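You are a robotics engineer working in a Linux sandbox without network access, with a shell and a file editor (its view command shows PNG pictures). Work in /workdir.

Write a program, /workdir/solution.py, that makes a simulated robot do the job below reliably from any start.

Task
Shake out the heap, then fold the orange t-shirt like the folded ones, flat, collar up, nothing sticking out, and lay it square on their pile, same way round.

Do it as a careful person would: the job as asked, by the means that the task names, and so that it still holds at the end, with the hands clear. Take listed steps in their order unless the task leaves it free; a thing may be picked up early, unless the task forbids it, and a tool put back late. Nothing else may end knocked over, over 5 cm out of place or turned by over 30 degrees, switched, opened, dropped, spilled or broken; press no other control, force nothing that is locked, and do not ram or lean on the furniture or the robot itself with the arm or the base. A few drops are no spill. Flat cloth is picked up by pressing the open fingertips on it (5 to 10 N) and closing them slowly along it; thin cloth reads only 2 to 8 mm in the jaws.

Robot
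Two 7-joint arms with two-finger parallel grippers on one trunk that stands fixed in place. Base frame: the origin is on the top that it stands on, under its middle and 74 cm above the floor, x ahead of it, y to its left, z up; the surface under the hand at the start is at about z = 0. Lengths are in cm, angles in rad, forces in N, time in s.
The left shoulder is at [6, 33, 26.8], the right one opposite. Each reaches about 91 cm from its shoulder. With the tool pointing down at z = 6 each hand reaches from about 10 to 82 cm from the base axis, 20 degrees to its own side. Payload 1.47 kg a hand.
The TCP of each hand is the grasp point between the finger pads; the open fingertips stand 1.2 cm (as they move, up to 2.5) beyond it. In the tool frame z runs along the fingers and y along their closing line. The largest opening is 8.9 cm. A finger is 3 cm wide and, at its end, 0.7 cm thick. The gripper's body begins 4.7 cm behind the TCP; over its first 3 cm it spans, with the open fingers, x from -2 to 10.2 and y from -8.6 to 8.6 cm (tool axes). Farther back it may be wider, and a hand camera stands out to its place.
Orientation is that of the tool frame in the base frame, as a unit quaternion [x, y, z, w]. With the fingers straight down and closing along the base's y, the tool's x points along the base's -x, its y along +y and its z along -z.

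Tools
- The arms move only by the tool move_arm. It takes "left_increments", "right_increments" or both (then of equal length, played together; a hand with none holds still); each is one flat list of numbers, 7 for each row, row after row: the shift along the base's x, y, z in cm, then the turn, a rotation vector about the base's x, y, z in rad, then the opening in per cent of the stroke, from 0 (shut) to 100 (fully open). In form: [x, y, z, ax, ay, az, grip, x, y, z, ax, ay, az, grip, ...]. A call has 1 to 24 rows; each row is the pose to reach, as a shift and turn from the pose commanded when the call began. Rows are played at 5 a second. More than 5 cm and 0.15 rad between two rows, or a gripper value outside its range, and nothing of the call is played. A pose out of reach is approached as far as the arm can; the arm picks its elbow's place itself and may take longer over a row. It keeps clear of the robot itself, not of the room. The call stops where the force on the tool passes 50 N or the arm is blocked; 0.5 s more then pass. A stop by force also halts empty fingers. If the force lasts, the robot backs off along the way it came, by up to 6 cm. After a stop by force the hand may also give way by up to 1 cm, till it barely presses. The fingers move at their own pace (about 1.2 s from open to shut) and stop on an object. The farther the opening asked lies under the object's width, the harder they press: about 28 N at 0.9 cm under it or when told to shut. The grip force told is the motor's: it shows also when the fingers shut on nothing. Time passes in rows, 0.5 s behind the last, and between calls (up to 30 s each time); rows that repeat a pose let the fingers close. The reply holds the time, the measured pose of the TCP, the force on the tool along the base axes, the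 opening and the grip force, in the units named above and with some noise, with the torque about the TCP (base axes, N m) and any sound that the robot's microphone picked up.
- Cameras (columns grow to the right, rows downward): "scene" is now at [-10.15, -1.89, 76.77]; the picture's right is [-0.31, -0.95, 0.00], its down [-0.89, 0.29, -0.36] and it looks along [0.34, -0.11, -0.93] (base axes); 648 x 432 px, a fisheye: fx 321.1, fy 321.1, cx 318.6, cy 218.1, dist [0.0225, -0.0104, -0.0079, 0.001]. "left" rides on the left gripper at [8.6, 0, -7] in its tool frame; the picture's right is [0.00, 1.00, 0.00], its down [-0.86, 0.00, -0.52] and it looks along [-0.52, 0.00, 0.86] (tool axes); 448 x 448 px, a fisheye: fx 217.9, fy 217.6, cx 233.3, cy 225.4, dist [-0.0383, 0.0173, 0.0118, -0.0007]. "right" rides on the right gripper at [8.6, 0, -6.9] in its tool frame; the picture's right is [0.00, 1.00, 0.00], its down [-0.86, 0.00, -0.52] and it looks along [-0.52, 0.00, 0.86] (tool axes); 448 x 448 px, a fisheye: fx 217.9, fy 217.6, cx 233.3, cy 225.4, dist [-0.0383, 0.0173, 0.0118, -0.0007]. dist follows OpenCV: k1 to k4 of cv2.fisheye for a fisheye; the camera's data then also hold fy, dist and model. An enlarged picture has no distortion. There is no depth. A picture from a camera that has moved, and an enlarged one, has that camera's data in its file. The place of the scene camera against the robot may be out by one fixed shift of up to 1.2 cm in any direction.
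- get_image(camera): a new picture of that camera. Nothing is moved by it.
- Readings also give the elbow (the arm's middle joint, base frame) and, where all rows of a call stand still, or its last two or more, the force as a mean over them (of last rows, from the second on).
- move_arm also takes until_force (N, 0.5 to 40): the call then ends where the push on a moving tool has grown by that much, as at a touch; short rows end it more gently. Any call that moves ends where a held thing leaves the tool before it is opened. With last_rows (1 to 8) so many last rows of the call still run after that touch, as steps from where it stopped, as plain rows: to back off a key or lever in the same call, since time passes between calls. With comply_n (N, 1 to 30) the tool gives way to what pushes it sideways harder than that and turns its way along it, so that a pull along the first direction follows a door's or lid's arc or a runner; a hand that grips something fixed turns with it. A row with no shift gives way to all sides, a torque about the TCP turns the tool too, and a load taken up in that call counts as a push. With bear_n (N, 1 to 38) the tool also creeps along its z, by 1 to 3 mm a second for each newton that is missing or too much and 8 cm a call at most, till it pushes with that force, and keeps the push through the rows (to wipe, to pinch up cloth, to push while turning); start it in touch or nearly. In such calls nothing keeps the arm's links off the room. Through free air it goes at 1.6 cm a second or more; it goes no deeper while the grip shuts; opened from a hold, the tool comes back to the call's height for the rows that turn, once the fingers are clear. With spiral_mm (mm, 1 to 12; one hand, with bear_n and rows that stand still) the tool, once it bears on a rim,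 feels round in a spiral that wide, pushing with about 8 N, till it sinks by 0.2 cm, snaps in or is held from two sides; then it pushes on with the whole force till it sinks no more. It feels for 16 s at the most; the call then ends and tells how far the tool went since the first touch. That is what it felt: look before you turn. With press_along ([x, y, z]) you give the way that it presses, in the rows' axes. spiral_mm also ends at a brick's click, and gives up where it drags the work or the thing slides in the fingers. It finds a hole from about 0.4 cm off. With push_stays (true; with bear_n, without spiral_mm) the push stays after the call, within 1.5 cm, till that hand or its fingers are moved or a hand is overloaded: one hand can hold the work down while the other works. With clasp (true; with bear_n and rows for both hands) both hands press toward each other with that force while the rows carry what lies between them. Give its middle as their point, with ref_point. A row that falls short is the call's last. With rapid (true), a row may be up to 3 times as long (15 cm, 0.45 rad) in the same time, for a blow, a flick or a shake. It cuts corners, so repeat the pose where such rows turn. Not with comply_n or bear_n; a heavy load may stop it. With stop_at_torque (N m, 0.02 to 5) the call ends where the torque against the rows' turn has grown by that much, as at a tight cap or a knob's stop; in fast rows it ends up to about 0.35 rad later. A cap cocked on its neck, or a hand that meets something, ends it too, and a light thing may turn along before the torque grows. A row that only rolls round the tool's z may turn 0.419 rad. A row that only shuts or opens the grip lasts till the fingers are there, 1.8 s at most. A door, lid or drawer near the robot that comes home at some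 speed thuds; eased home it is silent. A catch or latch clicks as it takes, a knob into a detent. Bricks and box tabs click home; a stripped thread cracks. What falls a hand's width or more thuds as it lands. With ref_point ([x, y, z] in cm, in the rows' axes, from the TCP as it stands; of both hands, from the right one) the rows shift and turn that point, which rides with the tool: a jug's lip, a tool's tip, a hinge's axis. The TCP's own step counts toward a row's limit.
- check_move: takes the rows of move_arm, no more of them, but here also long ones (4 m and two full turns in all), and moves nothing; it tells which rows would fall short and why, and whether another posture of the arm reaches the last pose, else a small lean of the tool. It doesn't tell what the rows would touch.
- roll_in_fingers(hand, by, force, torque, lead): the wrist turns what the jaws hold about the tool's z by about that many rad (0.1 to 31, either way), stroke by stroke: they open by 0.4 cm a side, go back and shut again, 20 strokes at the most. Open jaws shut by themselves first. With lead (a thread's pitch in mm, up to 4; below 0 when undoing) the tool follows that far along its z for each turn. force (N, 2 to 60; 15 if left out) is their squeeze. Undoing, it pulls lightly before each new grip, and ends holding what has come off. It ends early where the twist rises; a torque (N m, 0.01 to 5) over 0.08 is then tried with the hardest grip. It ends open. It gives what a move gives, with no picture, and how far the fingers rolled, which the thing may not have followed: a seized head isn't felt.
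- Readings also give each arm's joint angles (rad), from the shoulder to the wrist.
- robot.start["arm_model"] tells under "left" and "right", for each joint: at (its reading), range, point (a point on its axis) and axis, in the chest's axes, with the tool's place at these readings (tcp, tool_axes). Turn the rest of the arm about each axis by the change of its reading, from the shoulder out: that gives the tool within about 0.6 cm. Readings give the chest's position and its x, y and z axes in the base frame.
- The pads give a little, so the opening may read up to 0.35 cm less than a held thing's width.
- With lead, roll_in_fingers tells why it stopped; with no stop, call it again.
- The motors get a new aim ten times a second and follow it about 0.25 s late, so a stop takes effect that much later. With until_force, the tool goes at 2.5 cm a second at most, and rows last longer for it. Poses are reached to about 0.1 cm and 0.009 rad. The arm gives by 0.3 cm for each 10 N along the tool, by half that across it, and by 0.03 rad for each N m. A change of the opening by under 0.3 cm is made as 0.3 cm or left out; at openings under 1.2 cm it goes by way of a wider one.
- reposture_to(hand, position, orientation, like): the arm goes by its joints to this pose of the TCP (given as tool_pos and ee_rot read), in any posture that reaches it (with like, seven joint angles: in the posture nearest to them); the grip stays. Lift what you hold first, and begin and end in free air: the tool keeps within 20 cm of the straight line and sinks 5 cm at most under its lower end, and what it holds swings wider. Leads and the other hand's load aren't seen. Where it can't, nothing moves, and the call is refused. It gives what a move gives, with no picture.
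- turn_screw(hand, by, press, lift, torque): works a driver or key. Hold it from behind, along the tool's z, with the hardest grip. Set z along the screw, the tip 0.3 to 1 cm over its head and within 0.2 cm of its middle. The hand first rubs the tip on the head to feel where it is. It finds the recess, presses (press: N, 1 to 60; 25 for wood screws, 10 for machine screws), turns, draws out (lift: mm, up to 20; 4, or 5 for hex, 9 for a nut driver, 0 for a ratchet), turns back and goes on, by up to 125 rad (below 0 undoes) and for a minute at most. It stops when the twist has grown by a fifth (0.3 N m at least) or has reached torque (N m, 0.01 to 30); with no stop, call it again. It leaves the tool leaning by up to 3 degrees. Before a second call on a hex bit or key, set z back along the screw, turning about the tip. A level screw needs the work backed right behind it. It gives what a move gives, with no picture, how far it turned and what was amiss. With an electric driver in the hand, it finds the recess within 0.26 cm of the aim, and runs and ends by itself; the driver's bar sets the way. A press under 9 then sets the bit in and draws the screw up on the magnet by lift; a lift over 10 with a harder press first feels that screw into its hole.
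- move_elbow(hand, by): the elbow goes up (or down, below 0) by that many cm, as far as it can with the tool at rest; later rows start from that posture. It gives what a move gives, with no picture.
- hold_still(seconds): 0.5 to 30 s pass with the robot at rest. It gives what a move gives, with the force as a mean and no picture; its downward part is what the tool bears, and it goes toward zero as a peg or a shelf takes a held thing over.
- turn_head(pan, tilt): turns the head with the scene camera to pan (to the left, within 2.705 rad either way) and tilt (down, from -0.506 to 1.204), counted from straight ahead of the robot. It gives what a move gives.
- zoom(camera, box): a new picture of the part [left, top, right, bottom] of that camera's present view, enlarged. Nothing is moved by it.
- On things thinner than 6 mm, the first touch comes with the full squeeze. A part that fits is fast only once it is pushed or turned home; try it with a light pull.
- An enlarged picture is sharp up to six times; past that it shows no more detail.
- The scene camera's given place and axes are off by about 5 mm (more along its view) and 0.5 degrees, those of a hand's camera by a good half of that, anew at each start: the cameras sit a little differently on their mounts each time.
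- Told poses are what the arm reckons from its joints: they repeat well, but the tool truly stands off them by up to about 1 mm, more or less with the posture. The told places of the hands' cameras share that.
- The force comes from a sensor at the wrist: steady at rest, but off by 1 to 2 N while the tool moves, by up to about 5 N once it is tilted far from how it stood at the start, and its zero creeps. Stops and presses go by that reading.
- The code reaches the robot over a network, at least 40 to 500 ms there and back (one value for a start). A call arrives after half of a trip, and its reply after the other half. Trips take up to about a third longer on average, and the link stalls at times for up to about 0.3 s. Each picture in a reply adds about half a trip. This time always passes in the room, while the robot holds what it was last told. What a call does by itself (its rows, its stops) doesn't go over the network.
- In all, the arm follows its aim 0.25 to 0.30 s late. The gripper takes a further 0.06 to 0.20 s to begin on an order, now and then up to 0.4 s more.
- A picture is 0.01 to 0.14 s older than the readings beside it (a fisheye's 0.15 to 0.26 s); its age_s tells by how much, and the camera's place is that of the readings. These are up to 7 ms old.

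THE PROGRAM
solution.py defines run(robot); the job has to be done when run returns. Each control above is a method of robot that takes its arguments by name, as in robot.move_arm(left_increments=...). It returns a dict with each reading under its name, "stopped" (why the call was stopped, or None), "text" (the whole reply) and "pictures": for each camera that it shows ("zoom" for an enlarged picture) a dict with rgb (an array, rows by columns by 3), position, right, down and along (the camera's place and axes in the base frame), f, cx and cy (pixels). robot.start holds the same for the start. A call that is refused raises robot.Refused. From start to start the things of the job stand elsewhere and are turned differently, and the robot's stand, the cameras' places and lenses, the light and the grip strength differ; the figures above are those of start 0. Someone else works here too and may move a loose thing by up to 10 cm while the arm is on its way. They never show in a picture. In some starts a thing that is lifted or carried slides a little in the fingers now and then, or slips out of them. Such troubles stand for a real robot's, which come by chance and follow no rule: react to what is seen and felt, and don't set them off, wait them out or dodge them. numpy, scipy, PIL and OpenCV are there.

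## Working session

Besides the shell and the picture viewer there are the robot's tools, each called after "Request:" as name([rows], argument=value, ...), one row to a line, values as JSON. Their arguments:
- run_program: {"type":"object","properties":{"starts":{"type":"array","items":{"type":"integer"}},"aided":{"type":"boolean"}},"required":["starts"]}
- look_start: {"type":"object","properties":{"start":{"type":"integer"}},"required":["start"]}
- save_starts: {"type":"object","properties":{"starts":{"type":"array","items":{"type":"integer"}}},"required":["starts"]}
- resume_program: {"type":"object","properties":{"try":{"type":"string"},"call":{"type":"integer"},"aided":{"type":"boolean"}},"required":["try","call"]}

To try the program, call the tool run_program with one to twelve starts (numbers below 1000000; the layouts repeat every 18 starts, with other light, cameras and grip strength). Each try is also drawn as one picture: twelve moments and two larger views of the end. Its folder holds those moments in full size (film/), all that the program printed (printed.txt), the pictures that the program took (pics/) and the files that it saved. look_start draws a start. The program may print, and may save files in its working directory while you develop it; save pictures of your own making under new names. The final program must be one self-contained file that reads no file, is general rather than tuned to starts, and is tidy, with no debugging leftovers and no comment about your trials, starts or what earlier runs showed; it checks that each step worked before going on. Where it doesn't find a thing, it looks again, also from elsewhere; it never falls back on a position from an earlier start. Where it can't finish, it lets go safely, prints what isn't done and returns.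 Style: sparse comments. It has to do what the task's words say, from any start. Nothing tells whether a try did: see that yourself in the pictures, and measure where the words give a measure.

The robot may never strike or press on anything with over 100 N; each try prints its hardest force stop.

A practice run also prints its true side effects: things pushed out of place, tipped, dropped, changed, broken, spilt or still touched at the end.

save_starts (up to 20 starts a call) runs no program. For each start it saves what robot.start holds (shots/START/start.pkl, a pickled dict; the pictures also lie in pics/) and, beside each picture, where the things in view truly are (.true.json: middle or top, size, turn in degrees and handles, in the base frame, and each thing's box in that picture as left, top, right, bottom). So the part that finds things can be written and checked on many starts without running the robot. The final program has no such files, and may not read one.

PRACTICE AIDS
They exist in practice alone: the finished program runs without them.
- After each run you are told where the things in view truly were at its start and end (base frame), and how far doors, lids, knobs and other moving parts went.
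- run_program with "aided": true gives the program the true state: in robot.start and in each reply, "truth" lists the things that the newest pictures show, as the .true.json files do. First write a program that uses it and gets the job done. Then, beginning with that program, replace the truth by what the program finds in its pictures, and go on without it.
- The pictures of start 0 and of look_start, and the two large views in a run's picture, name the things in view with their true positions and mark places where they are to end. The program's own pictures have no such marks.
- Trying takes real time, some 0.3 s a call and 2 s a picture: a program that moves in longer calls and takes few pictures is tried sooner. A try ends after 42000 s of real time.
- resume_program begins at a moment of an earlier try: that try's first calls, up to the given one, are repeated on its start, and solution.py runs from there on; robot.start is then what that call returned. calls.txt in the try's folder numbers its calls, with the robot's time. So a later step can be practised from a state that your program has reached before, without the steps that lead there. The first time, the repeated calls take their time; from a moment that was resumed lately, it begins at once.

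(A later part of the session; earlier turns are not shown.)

View /workdir/pics/m.png

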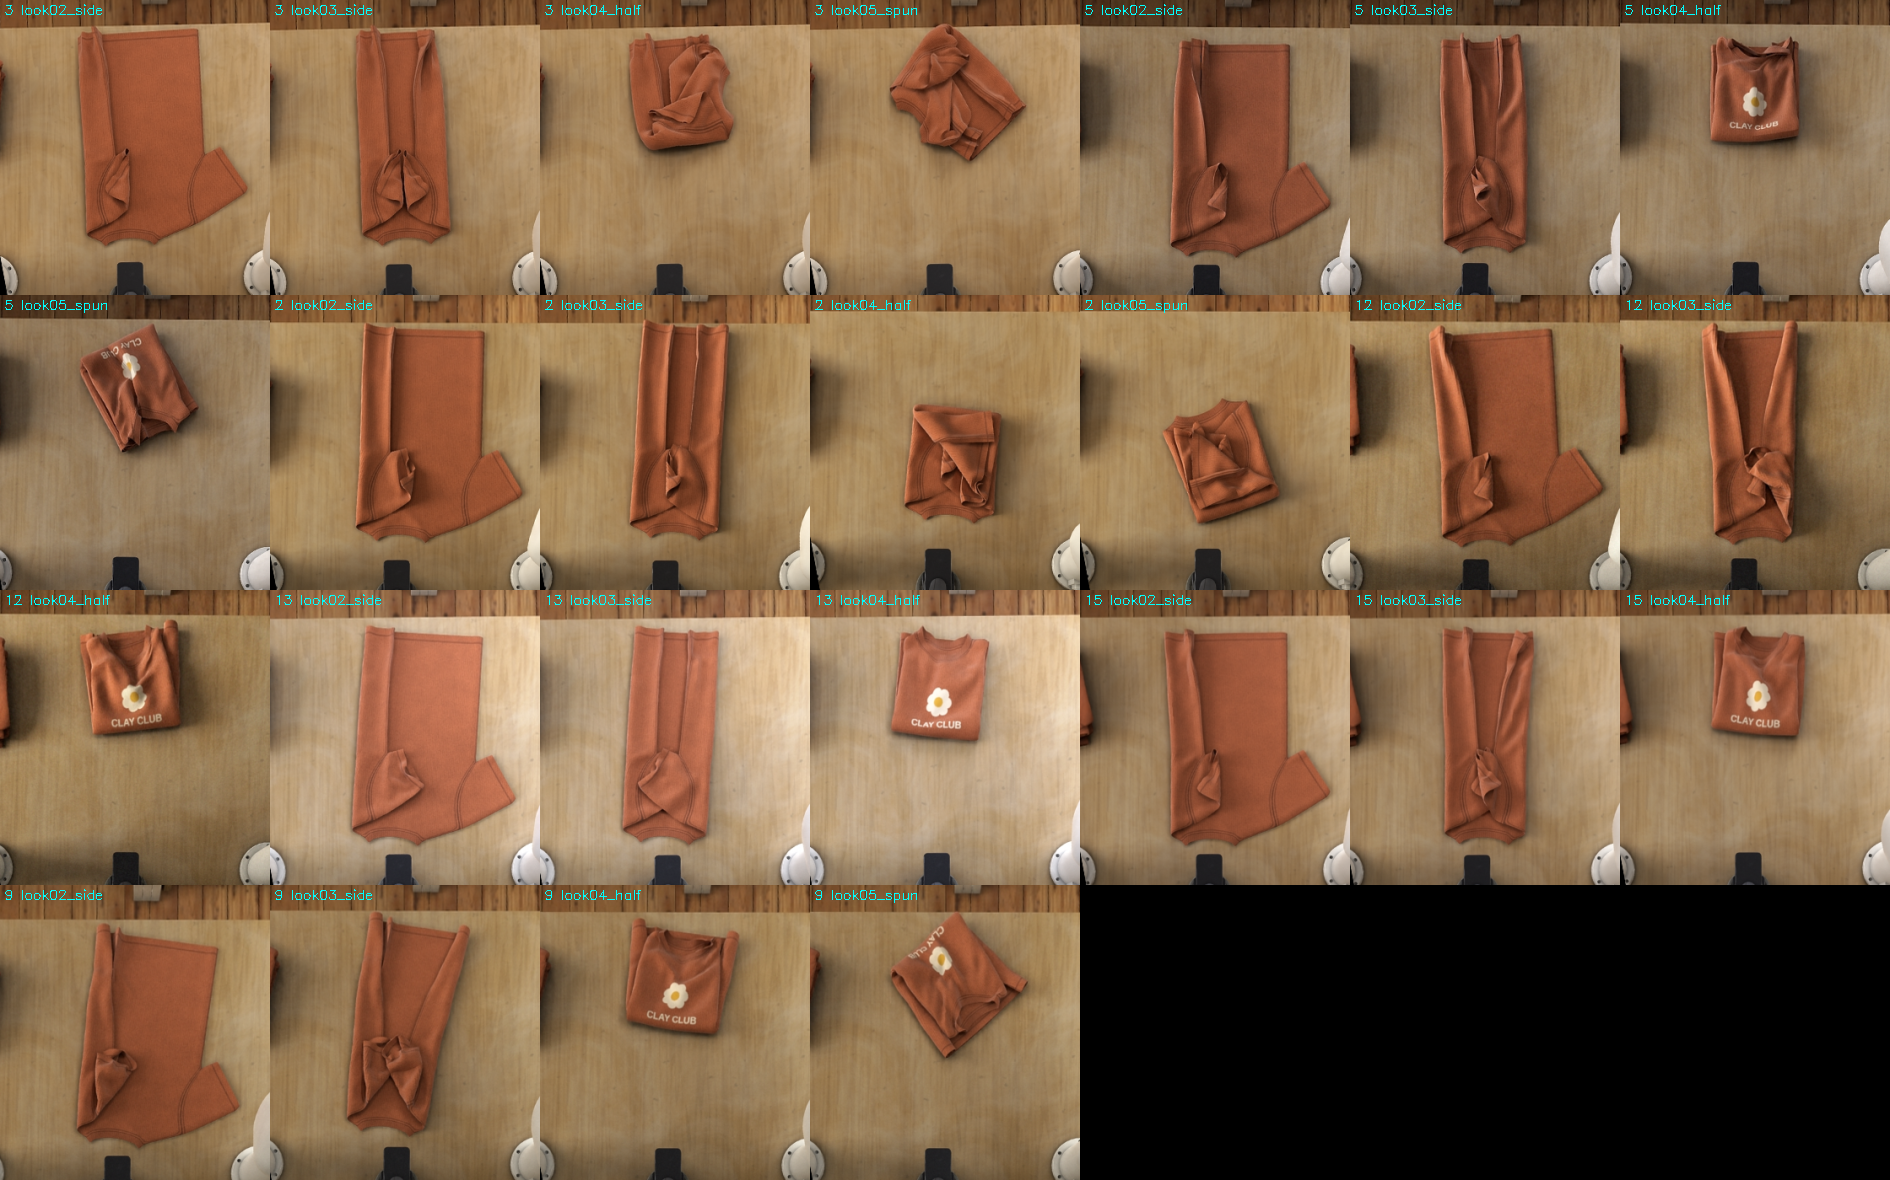

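```bash
cd /workdir; ls; ls dev runs | head -100; cat dev/base.py
```

```text
dev
pics
runs
shots
solution.py
start0
dev:
base.py
exp1.py
fake.py
log.py
sheet.py
t1.py
t2.py
work.py

runs:
002_start1
004_start0
005_start3
005_start5
005_start7
006_start1
006_start11
006_start2
006_start3
006_start5
006_start7
006_start8
006_start9
007_start1
007_start10
007_start12
007_start13
007_start15
007_start2
007_start28
007_start3
007_start4
007_start5
007_start6
007_start9
import time
import numpy as np
import cv2
from scipy import ndimage
from scipy.spatial.transform import Rotation as Rot

HANDS = ("left", "right")
SIDE = {"left": 1, "right": -1}
OTHER = {"left": "right", "right": "left"}
PI = np.pi
UP = np.array([0, 0, 1.0])
TIP = 2.5 * UP
PLUMB = np.zeros(3)
PPC, X_TOP, Y_LEFT, ROWS, COLS = 5, 78.0, 74.0, 400, 750
GRID = np.stack(np.meshgrid(X_TOP - np.arange(ROWS) / PPC, Y_LEFT - np.arange(COLS) / PPC, indexing="ij"), -1)


def vec(p, z):
    return np.array([p[0], p[1], z], float)


def unit(v):
    return np.asarray(v, float) / (np.linalg.norm(v) + 1e-9)


def perp(v):
    return np.array([-v[1], v[0]])


def angle(v):
    return np.arctan2(v[1], v[0])


def heading(a):
    return np.array([np.cos(a), np.sin(a)])


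def wrap(a):
    return (a + PI) % (2 * PI) - PI


def to_px(p):
    p = np.asarray(p, float)
    return np.stack([(Y_LEFT - p[..., 1]) * PPC, (X_TOP - p[..., 0]) * PPC], -1)


def to_xy(q):
    q = np.asarray(q, float)
    return np.stack([X_TOP - q[..., 1] / PPC, Y_LEFT - q[..., 0] / PPC], -1)


def disc(cm):
    n = 2 * int(round(cm * PPC)) + 1
    return cv2.getStructuringElement(cv2.MORPH_ELLIPSE, (n, n))


def morph(mask, op, cm):
    return cv2.morphologyEx(mask.astype(np.uint8), op, disc(cm)) > 0


def project(pic, pts):
    d = np.asarray(pts, float) - np.asarray(pic["position"])
    x, y, z = d @ np.asarray(pic["right"]), d @ np.asarray(pic["down"]), d @ np.asarray(pic["along"])
    if pic.get("model") == "fisheye":
        r = np.hypot(x, y) + 1e-9
        t = np.arctan2(r, z)
        k, t2 = pic["dist"], t * t
        s = np.where(t < 1.3, t * (1 + t2 * (k[0] + t2 * (k[1] + t2 * (k[2] + t2 * k[3])))) / r, 1e3)
    else:
        s = 1 / np.maximum(z, 1e-3)
    return np.stack([pic["cx"] + pic["f"] * x * s, pic["cy"] + pic.get("fy", pic["f"]) * y * s], -1)


def top_view(pic, z):
    uv = project(pic, np.dstack([GRID, np.full((ROWS, COLS), z)])).astype(np.float32)
    return cv2.remap(pic["rgb"], uv[..., 0], uv[..., 1], cv2.INTER_LINEAR)


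def chroma(rgb, blur=0.8):
    v = np.log(cv2.GaussianBlur(rgb.astype(np.float32), (0, 0), blur) + 3)
    return v[..., 0] - v[..., 1], v[..., 1] - v[..., 2]


def wood_level(rgb, where):
    red, yellow = chroma(rgb)
    ok = where & (rgb[..., 1] > 35) & (red < 0.38) & (yellow > 0.15)
    return float(np.median(red[ok])), float(np.median(yellow[ok]))


def find_table(rgb):
    core = (GRID[..., 0] > 22) & (GRID[..., 0] < 52) & (np.abs(GRID[..., 1]) < 48)
    r0, y0 = wood_level(rgb, core)
    red, yellow = chroma(rgb, 1.2)
    wood = morph((np.abs(red - r0) < 0.085) & (np.abs(yellow - y0) < 0.11) & (rgb[..., 1] > 35), cv2.MORPH_OPEN, 0.8)
    labels, n = ndimage.label(wood)
    keep = np.flatnonzero(np.bincount(labels[core], minlength=n + 1)[1:] > 20 * PPC**2) + 1
    wood = np.isin(labels, keep)
    sides = []
    for axis, sign, span in ((0, 1, (-50, 50)), (1, 1, (25, 52)), (1, -1, (25, 52))):
        reach = np.where(wood, sign * GRID[..., axis], -1e3).max(axis)
        along = GRID[0, :, 1] if axis == 0 else GRID[:, 0, 0]
        ok = (along > span[0]) & (along < span[1]) & (reach > 0)
        t, d = along[ok], reach[ok]
        tries = [(np.sum(np.abs(d - k * t - c) < 0.4), k, c) for k in np.linspace(-0.03, 0.03, 7) for c in (d - k * t)[::6] if c > d.max() - 14]
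        _, k, c = max(tries)
        near = np.abs(d - k * t - c) < 0.5
        sides.append(np.polyfit(t[near], d[near], 1))
    x, y = GRID[..., 0], GRID[..., 1]
    inset = np.minimum.reduce([np.polyval(sides[0], y) - x, np.polyval(sides[1], x) - y, np.polyval(sides[2], x) + y])
    return inset, float(sides[0][1]), float(np.polyval(sides[1], 40)), -float(np.polyval(sides[2], 40))


def cloth_mask(rgb, table):
    r0, y0 = wood_level(rgb, table)
    red, yellow = chroma(rgb)
    seen = table & (rgb[..., 0] > 14)
    m = morph(seen & (red > r0 + 0.21), cv2.MORPH_OPEN, 0.3)
    white = seen & (red + yellow < r0 + y0 - 0.2) & (rgb[..., 1] > 70)
    m |= morph(m | white, cv2.MORPH_CLOSE, 0.5) & morph(m, cv2.MORPH_CLOSE, 4) & morph(white, cv2.MORPH_DILATE, 0.5)
    return ndimage.binary_fill_holes(m), white


def blobs(mask, least=25):
    labels, n = ndimage.label(mask)
    sizes = np.bincount(labels.ravel())[1:]
    return [labels == i + 1 for i in np.argsort(-sizes) if sizes[i] > least * PPC**2]


def area(mask):
    return mask.sum() / PPC**2


def outline(mask):
    cs, _ = cv2.findContours(mask.astype(np.uint8), cv2.RETR_EXTERNAL, cv2.CHAIN_APPROX_NONE)
    return to_xy(max(cs, key=len)[:, 0])


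def down(yaw, lean=(0, 0, 0)):
    return Rot.from_rotvec(lean) * Rot.from_rotvec([0, 0, yaw]) * Rot.from_quat([0, 1, 0, 0])


def touch_height(grip, lean):
    """Height of the tip point when the fingers, this far open and leaning, meet the table."""
    return 1.5 * np.sin(np.linalg.norm(lean)) - 1.3 * (grip / 100) ** 3


class Chain:
    def __init__(self, model, chest):
        self.at, self.range = np.array(model["at"]), np.array(model["range"])
        self.point, self.axis = np.array(model["point"]) + chest, np.array(model["axis"])
        self.tcp, self.axes = np.array(model["tcp"]) + chest, np.array(model["tool_axes"]).T

    def forward(self, q):
        R, t, points, axes = np.eye(3), np.zeros(3), [], []
        for p, a, d in zip(self.point, self.axis, q - self.at):
            points.append(R @ p + t)
            axes.append(R @ a)
            Q = cv2.Rodrigues(a * d)[0]
            R, t = R @ Q, R @ (p - Q @ p) + t
        return R @ self.tcp + t, R @ self.axes, np.array(points), np.array(axes)

    def solve(self, pos, rot, q):
        """Joint angles for a pose, with the third joint kept as in q; also the error left."""
        q, goal = np.array(q, float), rot.as_matrix()
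        for _ in range(40):
            p, R, points, axes = self.forward(q)
            err = np.r_[pos - p, 25 * cv2.Rodrigues(goal @ R.T)[0].ravel()]
            if np.linalg.norm(err) < 0.05:
                break
            J = np.hstack([np.cross(axes, p - points), 25 * axes]).T
            J[:, 2] = 0
            dq = J.T @ np.linalg.solve(J @ J.T + 2 * np.eye(6), err)
            q = np.clip(q + dq * min(1, 0.5 / np.abs(dq).max()), self.range[:, 0] + 0.04, self.range[:, 1] - 0.04)
        return q, np.linalg.norm(err)


class Arms:
    def __init__(self, robot):
        self.robot, self.r = robot, robot.start
        self.grip = {h: 0.0 if self.r[h + "_grasp_force"] > 5 else min(self.r[h + "_opening"] / 0.0888, 100) for h in HANDS}
        self.chain = {h: Chain(MODEL(robot)[h], np.array(self.r["chest position"])) for h in HANDS}

    def pos(self, h):
        return self.r[h + "_tool_pos"] + self.rot(h).apply(TIP)

    def rot(self, h):
        return Rot.from_quat(self.r[h + "_ee_rot"])

    def azimuth(self, h, p):
        return angle(np.asarray(p)[:2] - self.chain[h].point[0, :2])

    def attitude(self, h):
        z = -self.rot(h).apply(UP)
        lean = unit(np.cross(UP, z)) * np.arccos(np.clip(z[2], -1, 1))
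        y = (Rot.from_rotvec(-lean) * self.rot(h)).apply([0, 1, 0])
        guess = self.azimuth(h, self.pos(h)) + SIDE[h] * (self.r[h + "_joint angles"][6] + PI)
        return guess + wrap(np.arctan2(-y[0], y[1]) - guess), lean

    def yaw_for(self, h, p, closing, like=PI):
        """The wrist turn that closes along a direction, nearest to `like` within the wrist's range."""
        mid = self.azimuth(h, p) + SIDE[h] * like
        return mid + wrap(2 * (angle(closing) - PI / 2 - mid)) / 2

    def slack(self, h, p, lean):
        """How far the wrist is inside the arm's inner and outer reach."""
        axis = Rot.from_rotvec(lean).apply(UP)
        d = p + 27.2 * axis - self.chain[h].point[0]
        along = d @ axis
        reach = np.hypot(along, np.linalg.norm(d - along * axis) - 7.6)
        return min(reach - 13.0, 63.0 - reach)

    def lean_for(self, h, points, closing, like=PLUMB):
        """The least lean about the closing line with which the hand reaches all the points."""
        axis = vec(unit(closing), 0)
        tries = [axis * (like @ axis + t) for t in sorted(np.arange(-0.6, 0.61, 0.05), key=abs)]
        return max(tries, key=lambda lean: min(0, *(self.slack(h, p, lean) for p in points)))

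    def posture(self, h, pos, yaw, lean=(0, 0, 0), swivel=0.0):
        az = self.azimuth(h, pos)
        seed = [-SIDE[h] * az - swivel, 0.0, swivel, 2.0, 0, 1.0, SIDE[h] * (yaw - az) - PI]
        return self.chain[h].solve(pos - down(yaw, lean).apply(TIP), down(yaw, lean), seed)

    def reposture(self, h, pos, yaw, lean=(0, 0, 0), swivel=0.0):
        like = self.posture(h, pos, yaw, lean, swivel)[0]
        self.r = self.robot.reposture_to(hand=h, position=(pos - down(yaw, lean).apply(TIP)).tolist(), orientation=down(yaw, lean).as_quat().tolist(), like=like.tolist())

    def play(self, rows, **kw):
        n = len(next(iter(rows.values())))
        size = int(np.ceil(n / np.ceil(n / 24)))
        for i in range(0, n, size):
            args = {}
            for h, seq in rows.items():
                p0, r0 = np.array(self.r[h + "_tool_pos"]), self.rot(h).inv()
                args[h + "_increments"] = [round(float(v), 4) for p, r, g in seq[i:i + size] for v in (*(p - r.apply(TIP) - p0), *(r * r0).as_rotvec(), g)]
                self.grip[h] = seq[i:i + size][-1][2]
            self.r = self.robot.move_arm(**args, **kw)
            if self.r["stopped"] or "out of reach" in self.r["text"]:
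                return False
        return True

    def go(self, ways, step=4.4, turn=0.13, hold=0, **kw):
        """ways: for each hand a list of (position, yaw, grip, lean); None or a missing entry keeps the value."""
        rows, cur = {h: [] for h in ways}, {}
        for h in ways:
            yaw, lean = self.attitude(h)
            cur[h] = [self.pos(h), yaw, self.grip[h], lean]
        for k in range(len(next(iter(ways.values())))):
            nxt, n = {}, 1
            for h in ways:
                w = list(ways[h][k]) + [None] * 3
                nxt[h] = [c if v is None else np.asarray(v, float) for c, v in zip(cur[h], w)]
                swing = abs(nxt[h][1] - cur[h][1]) + np.linalg.norm(nxt[h][3] - cur[h][3])
                n = max(n, int(np.ceil(np.linalg.norm(nxt[h][0] - cur[h][0]) / step)), int(np.ceil(swing / turn)))
            for h in ways:
                for i in range(1, n + 1):
                    p, yaw, g, lean = (a + (b - a) * i / n for a, b in zip(cur[h], nxt[h]))
                    rows[h].append((p, down(float(yaw), lean), float(g)))
            cur = nxt
        return self.play({h: seq + seq[-1:] * hold for h, seq in rows.items()}, **kw)

    def fast(self, ways, **kw):
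        return self.go(ways, step=13, turn=0.42, rapid=True, **kw)
```

```bash
cd /workdir; cat dev/log.py dev/work.py dev/exp1.py; cat dev/sheet.py
```

```text
import os, re, sys, pickle, json
LOG = open("log.txt", "w")


def log(*a):
    print(*a, file=LOG, flush=True)


def MODEL(robot):
    return robot.start.get("arm_model") or ARM_MODEL


class Logged:
    def __init__(self, robot):
        self.robot, self.start, self.Refused = robot, robot.start, robot.Refused
        self.t0, self.n, self.clock, self.truth = time.time(), 0, robot.start["clock"], robot.start.get("truth")

    def __getattr__(self, name):
        def call(**kw):
            t = time.time()
            r = getattr(self.robot, name)(**kw)
            self.n += 1
            self.truth = r.get("truth", self.truth)
            extra = [l for l in r["text"].split("\n") if not re.match(r"(clock|left_|right_|chest|head pan|left joints|right joints|taken|[\d.]+ times)", l)]
            c = r.get("clock", self.clock)
            who = sys._getframe(1)
            while who.f_code.co_name in ("play", "go", "fast", "call", "<lambda>"):
                who = who.f_back
            s = f"#{self.n} {who.f_code.co_name}:{name} t={c:.1f} (+{c - self.clock:.1f}, real {time.time() - t:.0f}/{time.time() - self.t0:.0f})"
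            if "left_tool_pos" in r:
                for h in HANDS:
                    s += f" | {h[0]} {np.round(r[h + '_tool_pos'], 1).tolist()} F{np.round(r[h + '_ft_force']).astype(int).tolist()} o{r[h + '_opening']} g{r[h + '_grasp_force']:.0f} j3={r[h + '_joint angles'][2]:.1f}"
            log(s, " / ".join(extra)[:260])
            self.clock = c
            return r
        return call


def start_no():
    return int(re.search(r"start(\d+)", os.getcwd()).group(1))


ARM_MODEL = {'left': {'at': [0.67544, -0.32987, -0.27, 2.17154, -0.09041, 1.28997, -2.69933], 'range': [[-3.05433, 3.05433], [-2.02458, 2.05949], [-3.05433, 3.05433], [-0.05236, 3.15905], [-3.05433, 3.05433], [-1.65806, 3.10669], [-3.05433, 3.05433]], 'point': [[6.0, 33.0, 0.0], [6.0, 33.0, 0.0], [-1.41, 38.93, 27.72], [3.21, 37.03, 29.36], [35.15, 22.6, 27.28], [35.15, 22.6, 27.28], [42.01, 19.33, 17.58]], 'axis': [[0.0, 0.0, -1.0], [0.6252, 0.7804, 0.0], [0.2528, -0.2025, -0.9461], [0.4056, 0.91, -0.0864], [-0.8675, 0.413, 0.2772], [0.4299, 0.9029, 0.0003], [-0.0001, -0.0003, 1.0]], 'slides': [False, False, False, False, False, False, False], 'tcp': [42.01, 19.34, 2.6], 'tool_axes': [[-1.0, 0.0022, -0.0001], [0.0022, 1.0, 0.0003], [0.0001, 0.0003, -1.0]]}, 'right': {'at': [1.39173, -0.56235, -0.84544, 2.20313, -0.42185, 1.35438, -2.41623], 'range': [[-3.05433, 3.05433], [-2.02458, 2.05949], [-3.05433, 3.05433], [-0.05236, 3.15905], [-3.05433, 3.05433], [-1.65806, 3.10669], [-3.05433, 3.05433]], 'point': [[6.0, -33.0, 0.0], [6.0, -33.0, 0.0], [3.22, -48.37, 24.79], [7.61, -46.17, 26.65], [35.87, -25.34, 26.21], [35.87, -25.34, 26.21], [41.56, -20.3, 16.51]], 'axis': [[0.0, 0.0, 1.0], [-0.984, 0.1781, 0.0], [-0.095, -0.5247, 0.846], [-0.5401, 0.741, 0.399], [0.7307, 0.6481, -0.2146], [-0.6638, 0.748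, -0.001], [0.0008, -0.0006, -1.0]], 'slides': [False, False, False, False, False, False, False], 'tcp': [41.57, -20.31, 1.53], 'tool_axes': [[-1.0, -0.0005, -0.0008], [-0.0005, 1.0, -0.0006], [0.0008, -0.0006, -1.0]]}}


from scipy.spatial import cKDTree

HALF = np.array([(0, 0), (18.25, 0), (18.25, 29.7), (22.1, 28.1), (28.1, 38.1), (15.5, 46.0), (6.3, 50.3), (3.5, 49.1), (0, 48.8)])


def trace(poly, step=1.0):
    return np.vstack([np.linspace(a, b, max(2, int(np.linalg.norm(b - a) / step)), endpoint=False) for a, b in zip(poly[:-1], poly[1:])])


class Frame:
    """Shirt coordinates: a across (to the left of an onlooker at the collar), b from the hem to the collar."""

    def __init__(self, origin, turn):
        self.o, self.turn = np.asarray(origin, float), turn
        self.v = heading(turn)
        self.u = -perp(self.v)

    def at(self, a, b):
        return self.o + np.multiply.outer(a, self.u) + np.multiply.outer(b, self.v)

    def of(self, p):
        return np.stack([(p - self.o) @ self.u, (p - self.o) @ self.v], -1)

    def fit(self, model, edge, soft=(3, 2, 1, 0.6)):
        tree, f = cKDTree(edge), self
        for s in np.repeat(soft, 8):
            p = f.at(*model.T)
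            d, i = tree.query(p)
            w = 1 / (1 + (d / s) ** 2) ** 2
            cp, cq = np.average(p, 0, w), np.average(edge[i], 0, w)
            a, b = p - cp, edge[i] - cq
            t = np.arctan2(w @ (a[:, 0] * b[:, 1] - a[:, 1] * b[:, 0]), w @ (a * b).sum(1))
            o = f.o - cp
            f = Frame(cq + o * np.cos(t) + perp(o) * np.sin(t), f.turn + t)
        return f, tree.query(f.at(*model.T))[0]


class Job:
    def __init__(self, robot):
        self.robot, self.arms = robot, Arms(robot)
        self.shift = np.zeros(2)
        self.k = 0

    def park_pose(self, h):
        return np.array([29, 46 * SIDE[h], 28.0]), PI * SIDE[h]

    def begin(self, fresh=True):
        if fresh:
            for h in HANDS:
                self.arms.reposture(h, *self.park_pose(h))
            self.robot.turn_head(pan=0, tilt=1.1)
        self.scene = self.robot.get_image(camera="scene")["pictures"]["scene"]
        rgb = top_view(self.scene, 0)
        self.inset, self.far, self.left, self.right = find_table(rgb)
        found = blobs(cloth_mask(rgb, self.inset > 0.3)[0])
        self.pile_mask = max(found, key=lambda m: GRID[m][:, 1].mean())
        log("table", self.far, self.left, self.right)

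    def park(self, hands=HANDS, lift=8):
        A = self.arms
        return A.fast({h: [(A.pos(h) + UP * lift + vec(-heading(A.azimuth(h, A.pos(h))) * (A.slack(h, A.pos(h), A.attitude(h)[1]) < 5) * (A.r[h + '_joint angles'][3] < 1.5) * lift / 3, 0),), (*self.park_pose(h), 50, (0, 0, 0))] for h in hands})

    def look(self, tag=""):
        uv = project(self.scene, np.array([(6, 30, 0), (6, -45, 0), (self.far + 2, 35, 0), (self.far + 2, self.right, 0), (30, self.right, 0)]))
        box = [*np.maximum(uv.min(0), 0), *np.minimum(uv.max(0), self.scene["rgb"].shape[1::-1])]
        pic = self.robot.zoom(camera="scene", box=[int(v) for v in box])["pictures"]["zoom"]
        pic["position"] = pic["position"] + vec(self.shift, 0)
        self.rgb = top_view(pic, 0.4)
        d = np.float32([[1, 0, -self.shift[1] * PPC], [0, 1, -self.shift[0] * PPC]])
        self.table = cv2.warpAffine(self.inset.astype(np.float32), d, (COLS, ROWS)) > 0.4
        mask, self.white = cloth_mask(self.rgb, self.table)
        self.cloth = mask
        found = blobs(mask & ~morph(self.pile_mask, cv2.MORPH_DILATE, 2.5))
        self.mask = found[0]
        self.k += 1
        cv2.imwrite(f"look{self.k:02d}_{tag}.png", self.rgb[:, 150:700, ::-1])
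        log("look", tag, round(area(self.mask)), self.robot.truth and {k: v for k, v in self.robot.truth[0].items() if k in ("own_corners", "neck", "lies_open", "top_z")})
        return self.mask

    def hand_view(self, h, z=0.4):
        pic = self.robot.get_image(camera=h)["pictures"][h]
        img = pic["rgb"].copy()
        v, u = np.mgrid[:img.shape[0], :img.shape[1]]
        du, dv = (u - pic["cx"]) / pic["f"], (v - pic["cy"]) / pic["f"]
        img[(dv > 0.05 + np.clip(np.abs(du) - 0.45, 0, 0.25)) | (np.hypot(du, dv) > 0.98)] = 0
        rgb = top_view({**pic, "rgb": img}, z)
        seen = morph(rgb.max(2) > 8, cv2.MORPH_ERODE, 0.5) & morph(self.table, cv2.MORPH_ERODE, 1.5)
        return rgb, seen

    def offset(self, h, p):
        """Where the cloth round p lies in the hand's camera against the last look."""
        rgb, seen = self.hand_view(h)
        mask = cloth_mask(rgb, seen)[0]
        w = np.exp(-((GRID - p) ** 2).sum(-1) / (2 * 6.0**2)) * self.table
        edge = cv2.GaussianBlur(morph(self.cloth, cv2.MORPH_GRADIENT, 1).astype(np.float32), (0, 0), PPC) + 0.1
        c, r = np.round(to_px(p)).astype(int)
        n, m = 14 * PPC, 5 * PPC
        cut = lambda a, k: np.pad(a.astype(np.float32), n + m)[r + n + m - k:r + n + m + k + 1, c + n + m - k:c + n + m + k + 1]
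        agree = cv2.matchTemplate(cut((2.0 * mask - 1) * seen, n + m), cut((2.0 * self.cloth - 1) * w * edge, n), cv2.TM_CCORR)
        total = cv2.matchTemplate(cut(seen, n + m), cut(w * edge, n), cv2.TM_CCORR)
        score = agree / (total + 1e-3)
        i, j = np.unravel_index(score.argmax(), score.shape)
        d = np.array([m - i, m - j]) / PPC
        log("offset", h, d, round(float(score.max()), 2))
        return d

    def approach(self, grasps, grip, lean=None, refine=True, top=1.0):
        """grasps: hand -> (point, yaw)"""
        A = self.arms
        lean = {h: A.lean_for(h, [vec(p, 0), vec(p, 10)], perp(heading(yaw)), lean[h] if lean else PLUMB) for h, (p, yaw) in grasps.items()}
        log("lean", lean)
        A.fast({h: [(vec(p, 10), yaw, grip, lean[h])] for h, (p, yaw) in grasps.items()}, hold=1)
        d = {h: self.offset(h, p) if refine else np.zeros(2) for h, (p, _) in grasps.items()}
        self.shift = self.shift + np.mean(list(d.values()), 0)
        A.go({h: [(vec(p + d[h], touch_height(grip, lean[h]) + top),)] for h, (p, _) in grasps.items()})
        return d

    def pinch(self, hands, force=7, wait=4, steps=(0, 0)):
        A = self.arms
        A.play({h: [(A.pos(h), A.rot(h), g) for g in (A.grip[h],) * wait + steps] for h in hands}, bear_n=force)
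        return {h: A.pos(h) for h in hands}

    def snap(self, hands):
        for h in hands:
            self.robot.get_image(camera=h)


def turn_over(J, at, reach, way, grip, z_end, sweep, apex=0.7, step=3.0, pull=0):
    A = J.arms
    ways = {h: [] for h in at}
    if pull > 0:
        at = {h: p - vec(way * pull, 0) for h, p in at.items()}
        ways = {h: [(p + UP * 1.0, None, None, A.lean_for(h, [p, p + UP * 4], way, A.attitude(h)[1]))] for h, p in at.items()}
    for t in np.linspace(0, 1, 7)[1:]:
        for h in at:
            s = (1 - np.cos(PI * t)) / 2 * 0.6 + 0.4 * t
            ways[h].append((vec(at[h][:2] + way * 2 * reach[h] * s, at[h][2] + (z_end - 0.2) * t + apex * reach[h] * np.sin(PI * t)),))
    A.go(ways, step=step, hold=1)
    J.snap(list(at)[:1])
    A.go({h: [(None, None, grip)] + ([(A.pos(h) + vec(way * sweep, 0),)] if sweep else []) + [(A.pos(h) + vec(way * sweep, 4),)] for h in at}, step=2)


def flat(J, grip, depth, sweep, half, carry, tilt, b_hem):
    A = J.arms
    w = grip * 0.0888
    J.look("start")
    edge = outline(J.mask)
    c = GRID[J.mask].mean(0)
    full = trace(np.vstack([HALF, HALF[::-1][1:] * [-1, 1]]))
    f, d = Frame(c + [26, 0], PI).fit(full, edge)
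    log("fit", f.o, f.turn, d.mean())
    F = 10.2
    for s, near, far in ((1, "left", "right"), (-1, "right", "left")):
        inner = {near: (25.1 - depth, 33.1), far: (18.25 - depth, b_hem)}
        g = {h: f.at(s * (a + w / 2), b) for h, (a, b) in inner.items()}
        d = J.approach({h: (p, A.yaw_for(h, p, f.u)) for h, p in g.items()}, grip)
        at = J.pinch(g)
        J.snap([far])
        pull = np.clip(-f.at(0, 25)[1] - 2, 0, 6) if s == 1 else 0
        turn_over(J, at, {h: inner[h][0] - F for h in g}, -s * f.u, grip, 1.0, sweep, pull=pull)
        J.park(lift=3)
        J.look("side")
        f = Frame(f.o + np.mean(list(d.values()), 0) + s * f.u * (w / 2 + pull), f.turn)
        model = trace(np.vstack([[(8, 0)], HALF * [-1, 1], [(6.3, 50.3)]])) if s == 1 else trace(np.array([(-F, 48.5), (-6.3, 50.3), (-3.5, 49.1), (0, 48.8), (3.5, 49.1), (6.3, 50.3), (F, 48.5), (F, 0), (-F, 0), (-F, 48.5)]))
        f, d = f.fit(model, outline(J.mask))
        ab = f.of(GRID[J.mask])
        log("fit", f.o, f.turn, d.mean(), [(b, ab[np.abs(ab[:, 1] - b) < 1, 0].min().round(1), ab[np.abs(ab[:, 1] - b) < 1, 0].max().round(1)) for b in (2, 15, 30, 45)])
    lean = {h: vec(f.v * SIDE[h] * tilt, 0) for h in HANDS}
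    b_in = 45.2 if half == "X" else 4.0
    way = -f.v if half == "X" else f.v
    g = {h: f.at(SIDE[h] * 8, b_in) - way * 2.2 for h in HANDS}
    J.approach({h: (p, A.yaw_for(h, p, f.v, 1.6 * PI)) for h, p in g.items()}, 50, lean, top=1.8)
    at = J.pinch(g, wait=6)
    J.snap(["left"])
    turn_over(J, at, {h: abs(b_in - 24.6) for h in g}, way, 50, 1.8, sweep, apex=0.8, step=4)
    J.park(lift=3)
    J.look("half")

    def box():
        (u, v), (a, b), t = cv2.minAreaRect(to_px(outline(J.mask)).astype(np.float32))
        t = -np.radians(t)
        k = np.round(t / (PI / 2))
        log("box", to_xy([u, v]), a / PPC, b / PPC, t - k * PI / 2)
        return to_xy([u, v]), t - k * PI / 2, (b if k % 2 == 0 else a) / PPC

    pile = J.robot.truth[1]
    pc, pv = np.array(pile["centre"][:2]), heading(np.radians(pile["yaw"] - 90))
    c, t, L = box()
    if carry == "spin":
        h = "right"
        y0 = A.azimuth(h, c) - 0.5 * PI
        J.approach({h: (c, y0)}, 100, refine=False, top=3.5)
        J.pinch([h], force=5, wait=8, steps=())
        p = A.pos(h)
        A.go({h: [(p + [-4, 0, 0], y0 - PI - t)]}, bear_n=5)
        J.park([h])
        J.look("spun")
        c, t, L = box()
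    v = heading(t)
    if carry == "spin":
        out = -v if half == "X" else v
        g = {h: c + out * (L / 2 - 2.8) + perp(v) * SIDE[h] * 8 for h in HANDS}
        lean = {'left': PLUMB, 'right': vec(v * 0.35, 0)}
        J.approach({h: (p, A.yaw_for(h, p, v, 1.6 * PI)) for h, p in g.items()}, 60, lean, top=2.8)
        at = J.pinch(g, wait=8)
        J.snap(["left"])
        A.go({h: [(at[h] + vec(-out * 3, 10),), (at[h] + vec(-out * 14, 26),)] for h in g})
        J.snap(["left"])
        J.robot.zoom(camera="scene", box=[220, 60, 420, 260])
        end = {h: pc - pv * (12.2 - 4.0) + perp(pv) * SIDE[h] * 8 for h in g}
        yaw = {h: A.attitude(h)[0] + angle(pv) - t for h in g}
        A.go({h: [(vec(end[h] + pv * 14, 27), yaw[h]), (vec(end[h] + pv * 14, 21.5),), (vec(end[h] + pv * 5, 12.5),), (vec(end[h], 5.4),)] for h in g}, step=3.5, hold=1)
    else:
        h = "left"
        out = -v if carry == "fold" else v
        g = {h: c + out * (L / 2 - 2.8)}
        y0 = A.yaw_for(h, g[h], v, 0.5 * PI)
        J.approach({h: (g[h], y0)}, 60, top=2.8)
        at = J.pinch(g, wait=8)
        A.go({h: [(at[h] + vec(-out * 3, 10),), (at[h] + vec(-out * 14, 26),)]})
        J.snap(["left"])
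        J.robot.zoom(camera="scene", box=[220, 60, 420, 260])
        o = pv if carry == "fold" else -pv
        end = pc + o * (12.2 - 4.0)
        A.go({h: [(vec(end - o * 14, 27), y0 + PI + angle(pv) - t), (vec(end - o * 14, 21.5),), (vec(end - o * 5, 12.5),), (vec(end, 5.4),)]}, step=3.5, hold=1)
    J.snap(["left"])
    A.go({h: [(None, None, 60), (A.pos(h) + UP * 6,)] for h in g}, step=2)
    J.park(lift=12)
    u, v = project(J.scene, vec(pc, 5)).astype(int)
    J.robot.zoom(camera="scene", box=[int(u) - 60, int(v) - 60, int(u) + 60, int(v) + 60])


def tip_grasp(J, h, p, out, grip=45, depth=2.4):
    A = J.arms
    c = p - out * depth
    J.approach({h: (c, A.yaw_for(h, c, out))}, grip, top=1.5)
    return J.pinch([h], wait=6)


def far_end(mask, p):
    edge = outline(mask)
    tip = edge[np.argmax(np.linalg.norm(edge - p, axis=1))]
    near = GRID[mask & (np.linalg.norm(GRID - tip, axis=-1) < 5)]
    return tip, unit(tip - near.mean(0))


def hang_and_lay(J, x, y_end, shakes):
    A, h = J.arms, "right"
    top = np.array([x, y_end + 46, 66.0])
    az = A.azimuth(h, top)
    lean = vec(-perp(heading(az)) * 1.25, 0)
    A.go({h: [(A.pos(h) + UP * 15,)]})
    A.go({h: [(top, az - PI, None, lean)]}, step=8, turn=0.25, rapid=True)
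    if shakes:
        A.fast({h: [(top + UP * z,) for z in (6, -6, -6, 6) * shakes + (0,)]}, hold=2)
    J.robot.get_image(camera="scene")
    A.go({h: [(top + [0, -4, -20], None, None, lean * 0.8), (vec((x, y_end), 2), -PI, None, (0, 0, 0))]}, step=6, turn=0.2, rapid=True)


def heap(J, first, shakes):
    A = J.arms
    m = J.look("start")
    c = GRID[m].mean(0)
    y_end = J.right + 7
    if first == "rim":
        edge = outline(m)
        edge = edge[edge[:, 0] < c[0]]
        tip = edge[np.argmax(np.linalg.norm(edge - c, axis=1) + (edge[:, 1] - c[1]) * 0.2)]
        tip_grasp(J, "right", tip, unit(tip - c), 60, 2.0)
    else:
        J.approach({"right": (c - [2, 0], -PI)}, 60, refine=False, top=8)
        A.go({"right": [(vec(A.pos("right"), -0.5),)]}, until_force=3, step=1)
        J.pinch(["right"], wait=2)
    hang_and_lay(J, 40, y_end, shakes)
    p = A.pos("right")[:2]
    A.go({"right": [(None, None, 50), (A.pos("right") + UP * 6,)]})
    J.park(["right"], 3)
    tip, out = far_end(J.look("lay1"), p)
    tip_grasp(J, "right", tip, out)
    hang_and_lay(J, 40, y_end, shakes)
    p = A.pos("right")[:2]
    tip, out = far_end(J.look("lay2"), p)
    tip_grasp(J, "left", tip, out)
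    span = np.linalg.norm(A.pos("left")[:2] - p)
    yc = y_end + 27
    log("span", span)
    yaw = {h: A.attitude(h)[0] for h in HANDS}
    A.go({h: [(A.pos(h) + UP * 10,), ((30, yc + SIDE[h] * (span / 2 - 2), 41), SIDE[h] * PI)] for h in HANDS}, step=7, turn=0.2, rapid=True)
    A.go({h: [(A.pos(h) + [0, SIDE[h] * 6, 0],)] for h in HANDS}, until_force=2.5, step=0.5)
    base = {h: A.pos(h) - [0, SIDE[h] * 0.5, 0] for h in HANDS}
    A.fast({h: [(base[h] + UP * z,) for z in (6, -5, -5, 6) * 2 + (0,)] for h in HANDS}, hold=2)
    J.robot.get_image(camera="scene")
    A.go({h: [(vec((25, base[h][1]), 31),), (vec((38, base[h][1]), 12),), (vec((J.far - 4, base[h][1]), 2),)] for h in HANDS}, step=5, rapid=True)
    A.go({h: [(None, None, 50), (A.pos(h) + UP * 6,)] for h in HANDS})
    J.park()
    J.look("diag")


def run(robot):
    J = Job(Logged(robot))
    J.begin()
    k = start_no()
    try:
        if k in FLAT:
            flat(J, *FLAT[k])
        else:
            heap(J, *HEAP[k])
    except Exception:
        import traceback
        log(traceback.format_exc())


FLAT = {3: (50, 4.9, 0, "X", "spin", 0.0, 2.6), 5: (35, 3.5, 4, "X", "spin", 0.12, 2.6), 2: (35, 2.2, 0, "Y", "spin", 0.12, 6), 12: (25, 2.6, 0, "X", "fold", 0.12, 6),
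        13: (50, 2.5, 4, "X", "open", 0.0, 4), 15: (35, 3.5, 0, "X", "fold", 0.12, 8), 9: (25, 1.6, 3, "X", "spin", 0.12, 4)}
HEAP = {1: ("rim", 2), 4: ("top", 2), 6: ("rim", 0), 10: ("rim", 2), 28: ("top", 1)}
"""sheet.py ROUND starts(comma) pattern [cols] [width]: contact sheet into pics/m.png"""
import sys,glob,cv2,numpy as np,os
rnd,starts,pat=sys.argv[1:4]; cols=int(sys.argv[4]) if len(sys.argv)>4 else 0; W=int(sys.argv[5]) if len(sys.argv)>5 else 380
rows=[]
for s in starts.split(','):
    fs=[f for p in pat.split(',') for f in sorted(glob.glob(f'/workdir/runs/{int(rnd):03d}_*start{s}/{p}')) if '/000_' not in f]
    r=[]
    for f in fs:
        im=cv2.imread(f)
        if os.environ.get('CROP') and 'look' in f:
            a=[int(v) for v in os.environ['CROP'].split(',')]; im=im[a[0]:a[1],a[2]:a[3]]
        im=cv2.resize(im,(W,int(im.shape[0]*W/im.shape[1])),interpolation=cv2.INTER_AREA)
        cv2.putText(im,f'{s} {os.path.basename(f)[:-4]}',(4,14),0,0.45,(255,255,0),1); r.append(im)
    rows.append(r)
if cols:
    a=sum(rows,[]); rows=[a[i:i+cols] for i in range(0,len(a),cols)]
n=max(map(len,rows)); out=[]
for r in rows:
    if not r: continue
    H=max(i.shape[0] for i in r); o=np.zeros((H,n*W,3),np.uint8)
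    for j,i in enumerate(r): o[:i.shape[0],j*W:(j+1)*W]=i
    out.append(o)
cv2.imwrite('/workdir/pics/m.png',np.vstack(out))
```

```bash
cd /workdir; python3 dev/sheet.py 7 1,4,6,10,28 'look*.png' 0 420; cp pics/m.png pics/m1.png; ls runs/007_start13 runs/007_start13/pics runs/007_start13/film runs/007_start1/pics
```

```text
runs/007_start1/pics:
000_left.json
000_left.png
000_right.json
000_right.png
000_scene.json
000_scene.png
005_scene.json
005_scene.png
006_zoom.json
006_zoom.png
008_right.json
008_right.png
017_scene.json
017_scene.png
023_zoom.json
023_zoom.png
025_right.json
025_right.png
034_scene.json
034_scene.png
037_zoom.json
037_zoom.png
039_left.json
039_left.png
048_scene.json
048_scene.png
053_zoom.json
053_zoom.png

runs/007_start13:
calls.txt
film
film.png
log.txt
look01_start.png
look02_side.png
look03_side.png
look04_half.png
pics
printed.txt
solution.py

runs/007_start13/film:
00_0s.png
01_6s.png
02_15s.png
03_22s.png
04_27s.png
05_36s.png
06_46s.png
07_54s.png
08_59s.png
09_72s.png
10_85s.png
11_87s.png

runs/007_start13/pics:
000_left.json
000_left.png
000_right.json
000_right.png
000_scene.json
000_scene.png
005_scene.json
005_scene.png
006_zoom.json
006_zoom.png
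008_left.json
008_left.png
009_right.json
009_right.png
013_right.json
013_right.png
015_left.json
015_left.png
019_zoom.json
019_zoom.png
022_right.json
022_right.png
023_left.json
023_left.png
026_left.json
026_left.png
029_right.json
029_right.png
032_zoom.json
032_zoom.png
035_left.json
035_left.png
036_right.json
036_right.png
040_left.json
040_left.png
043_left.json
043_left.png
047_zoom.json
047_zoom.png
049_left.json
049_left.png
054_left.json
054_left.png
055_zoom.json
055_zoom.png
059_left.json
059_left.png
063_zoom.json
063_zoom.png
```

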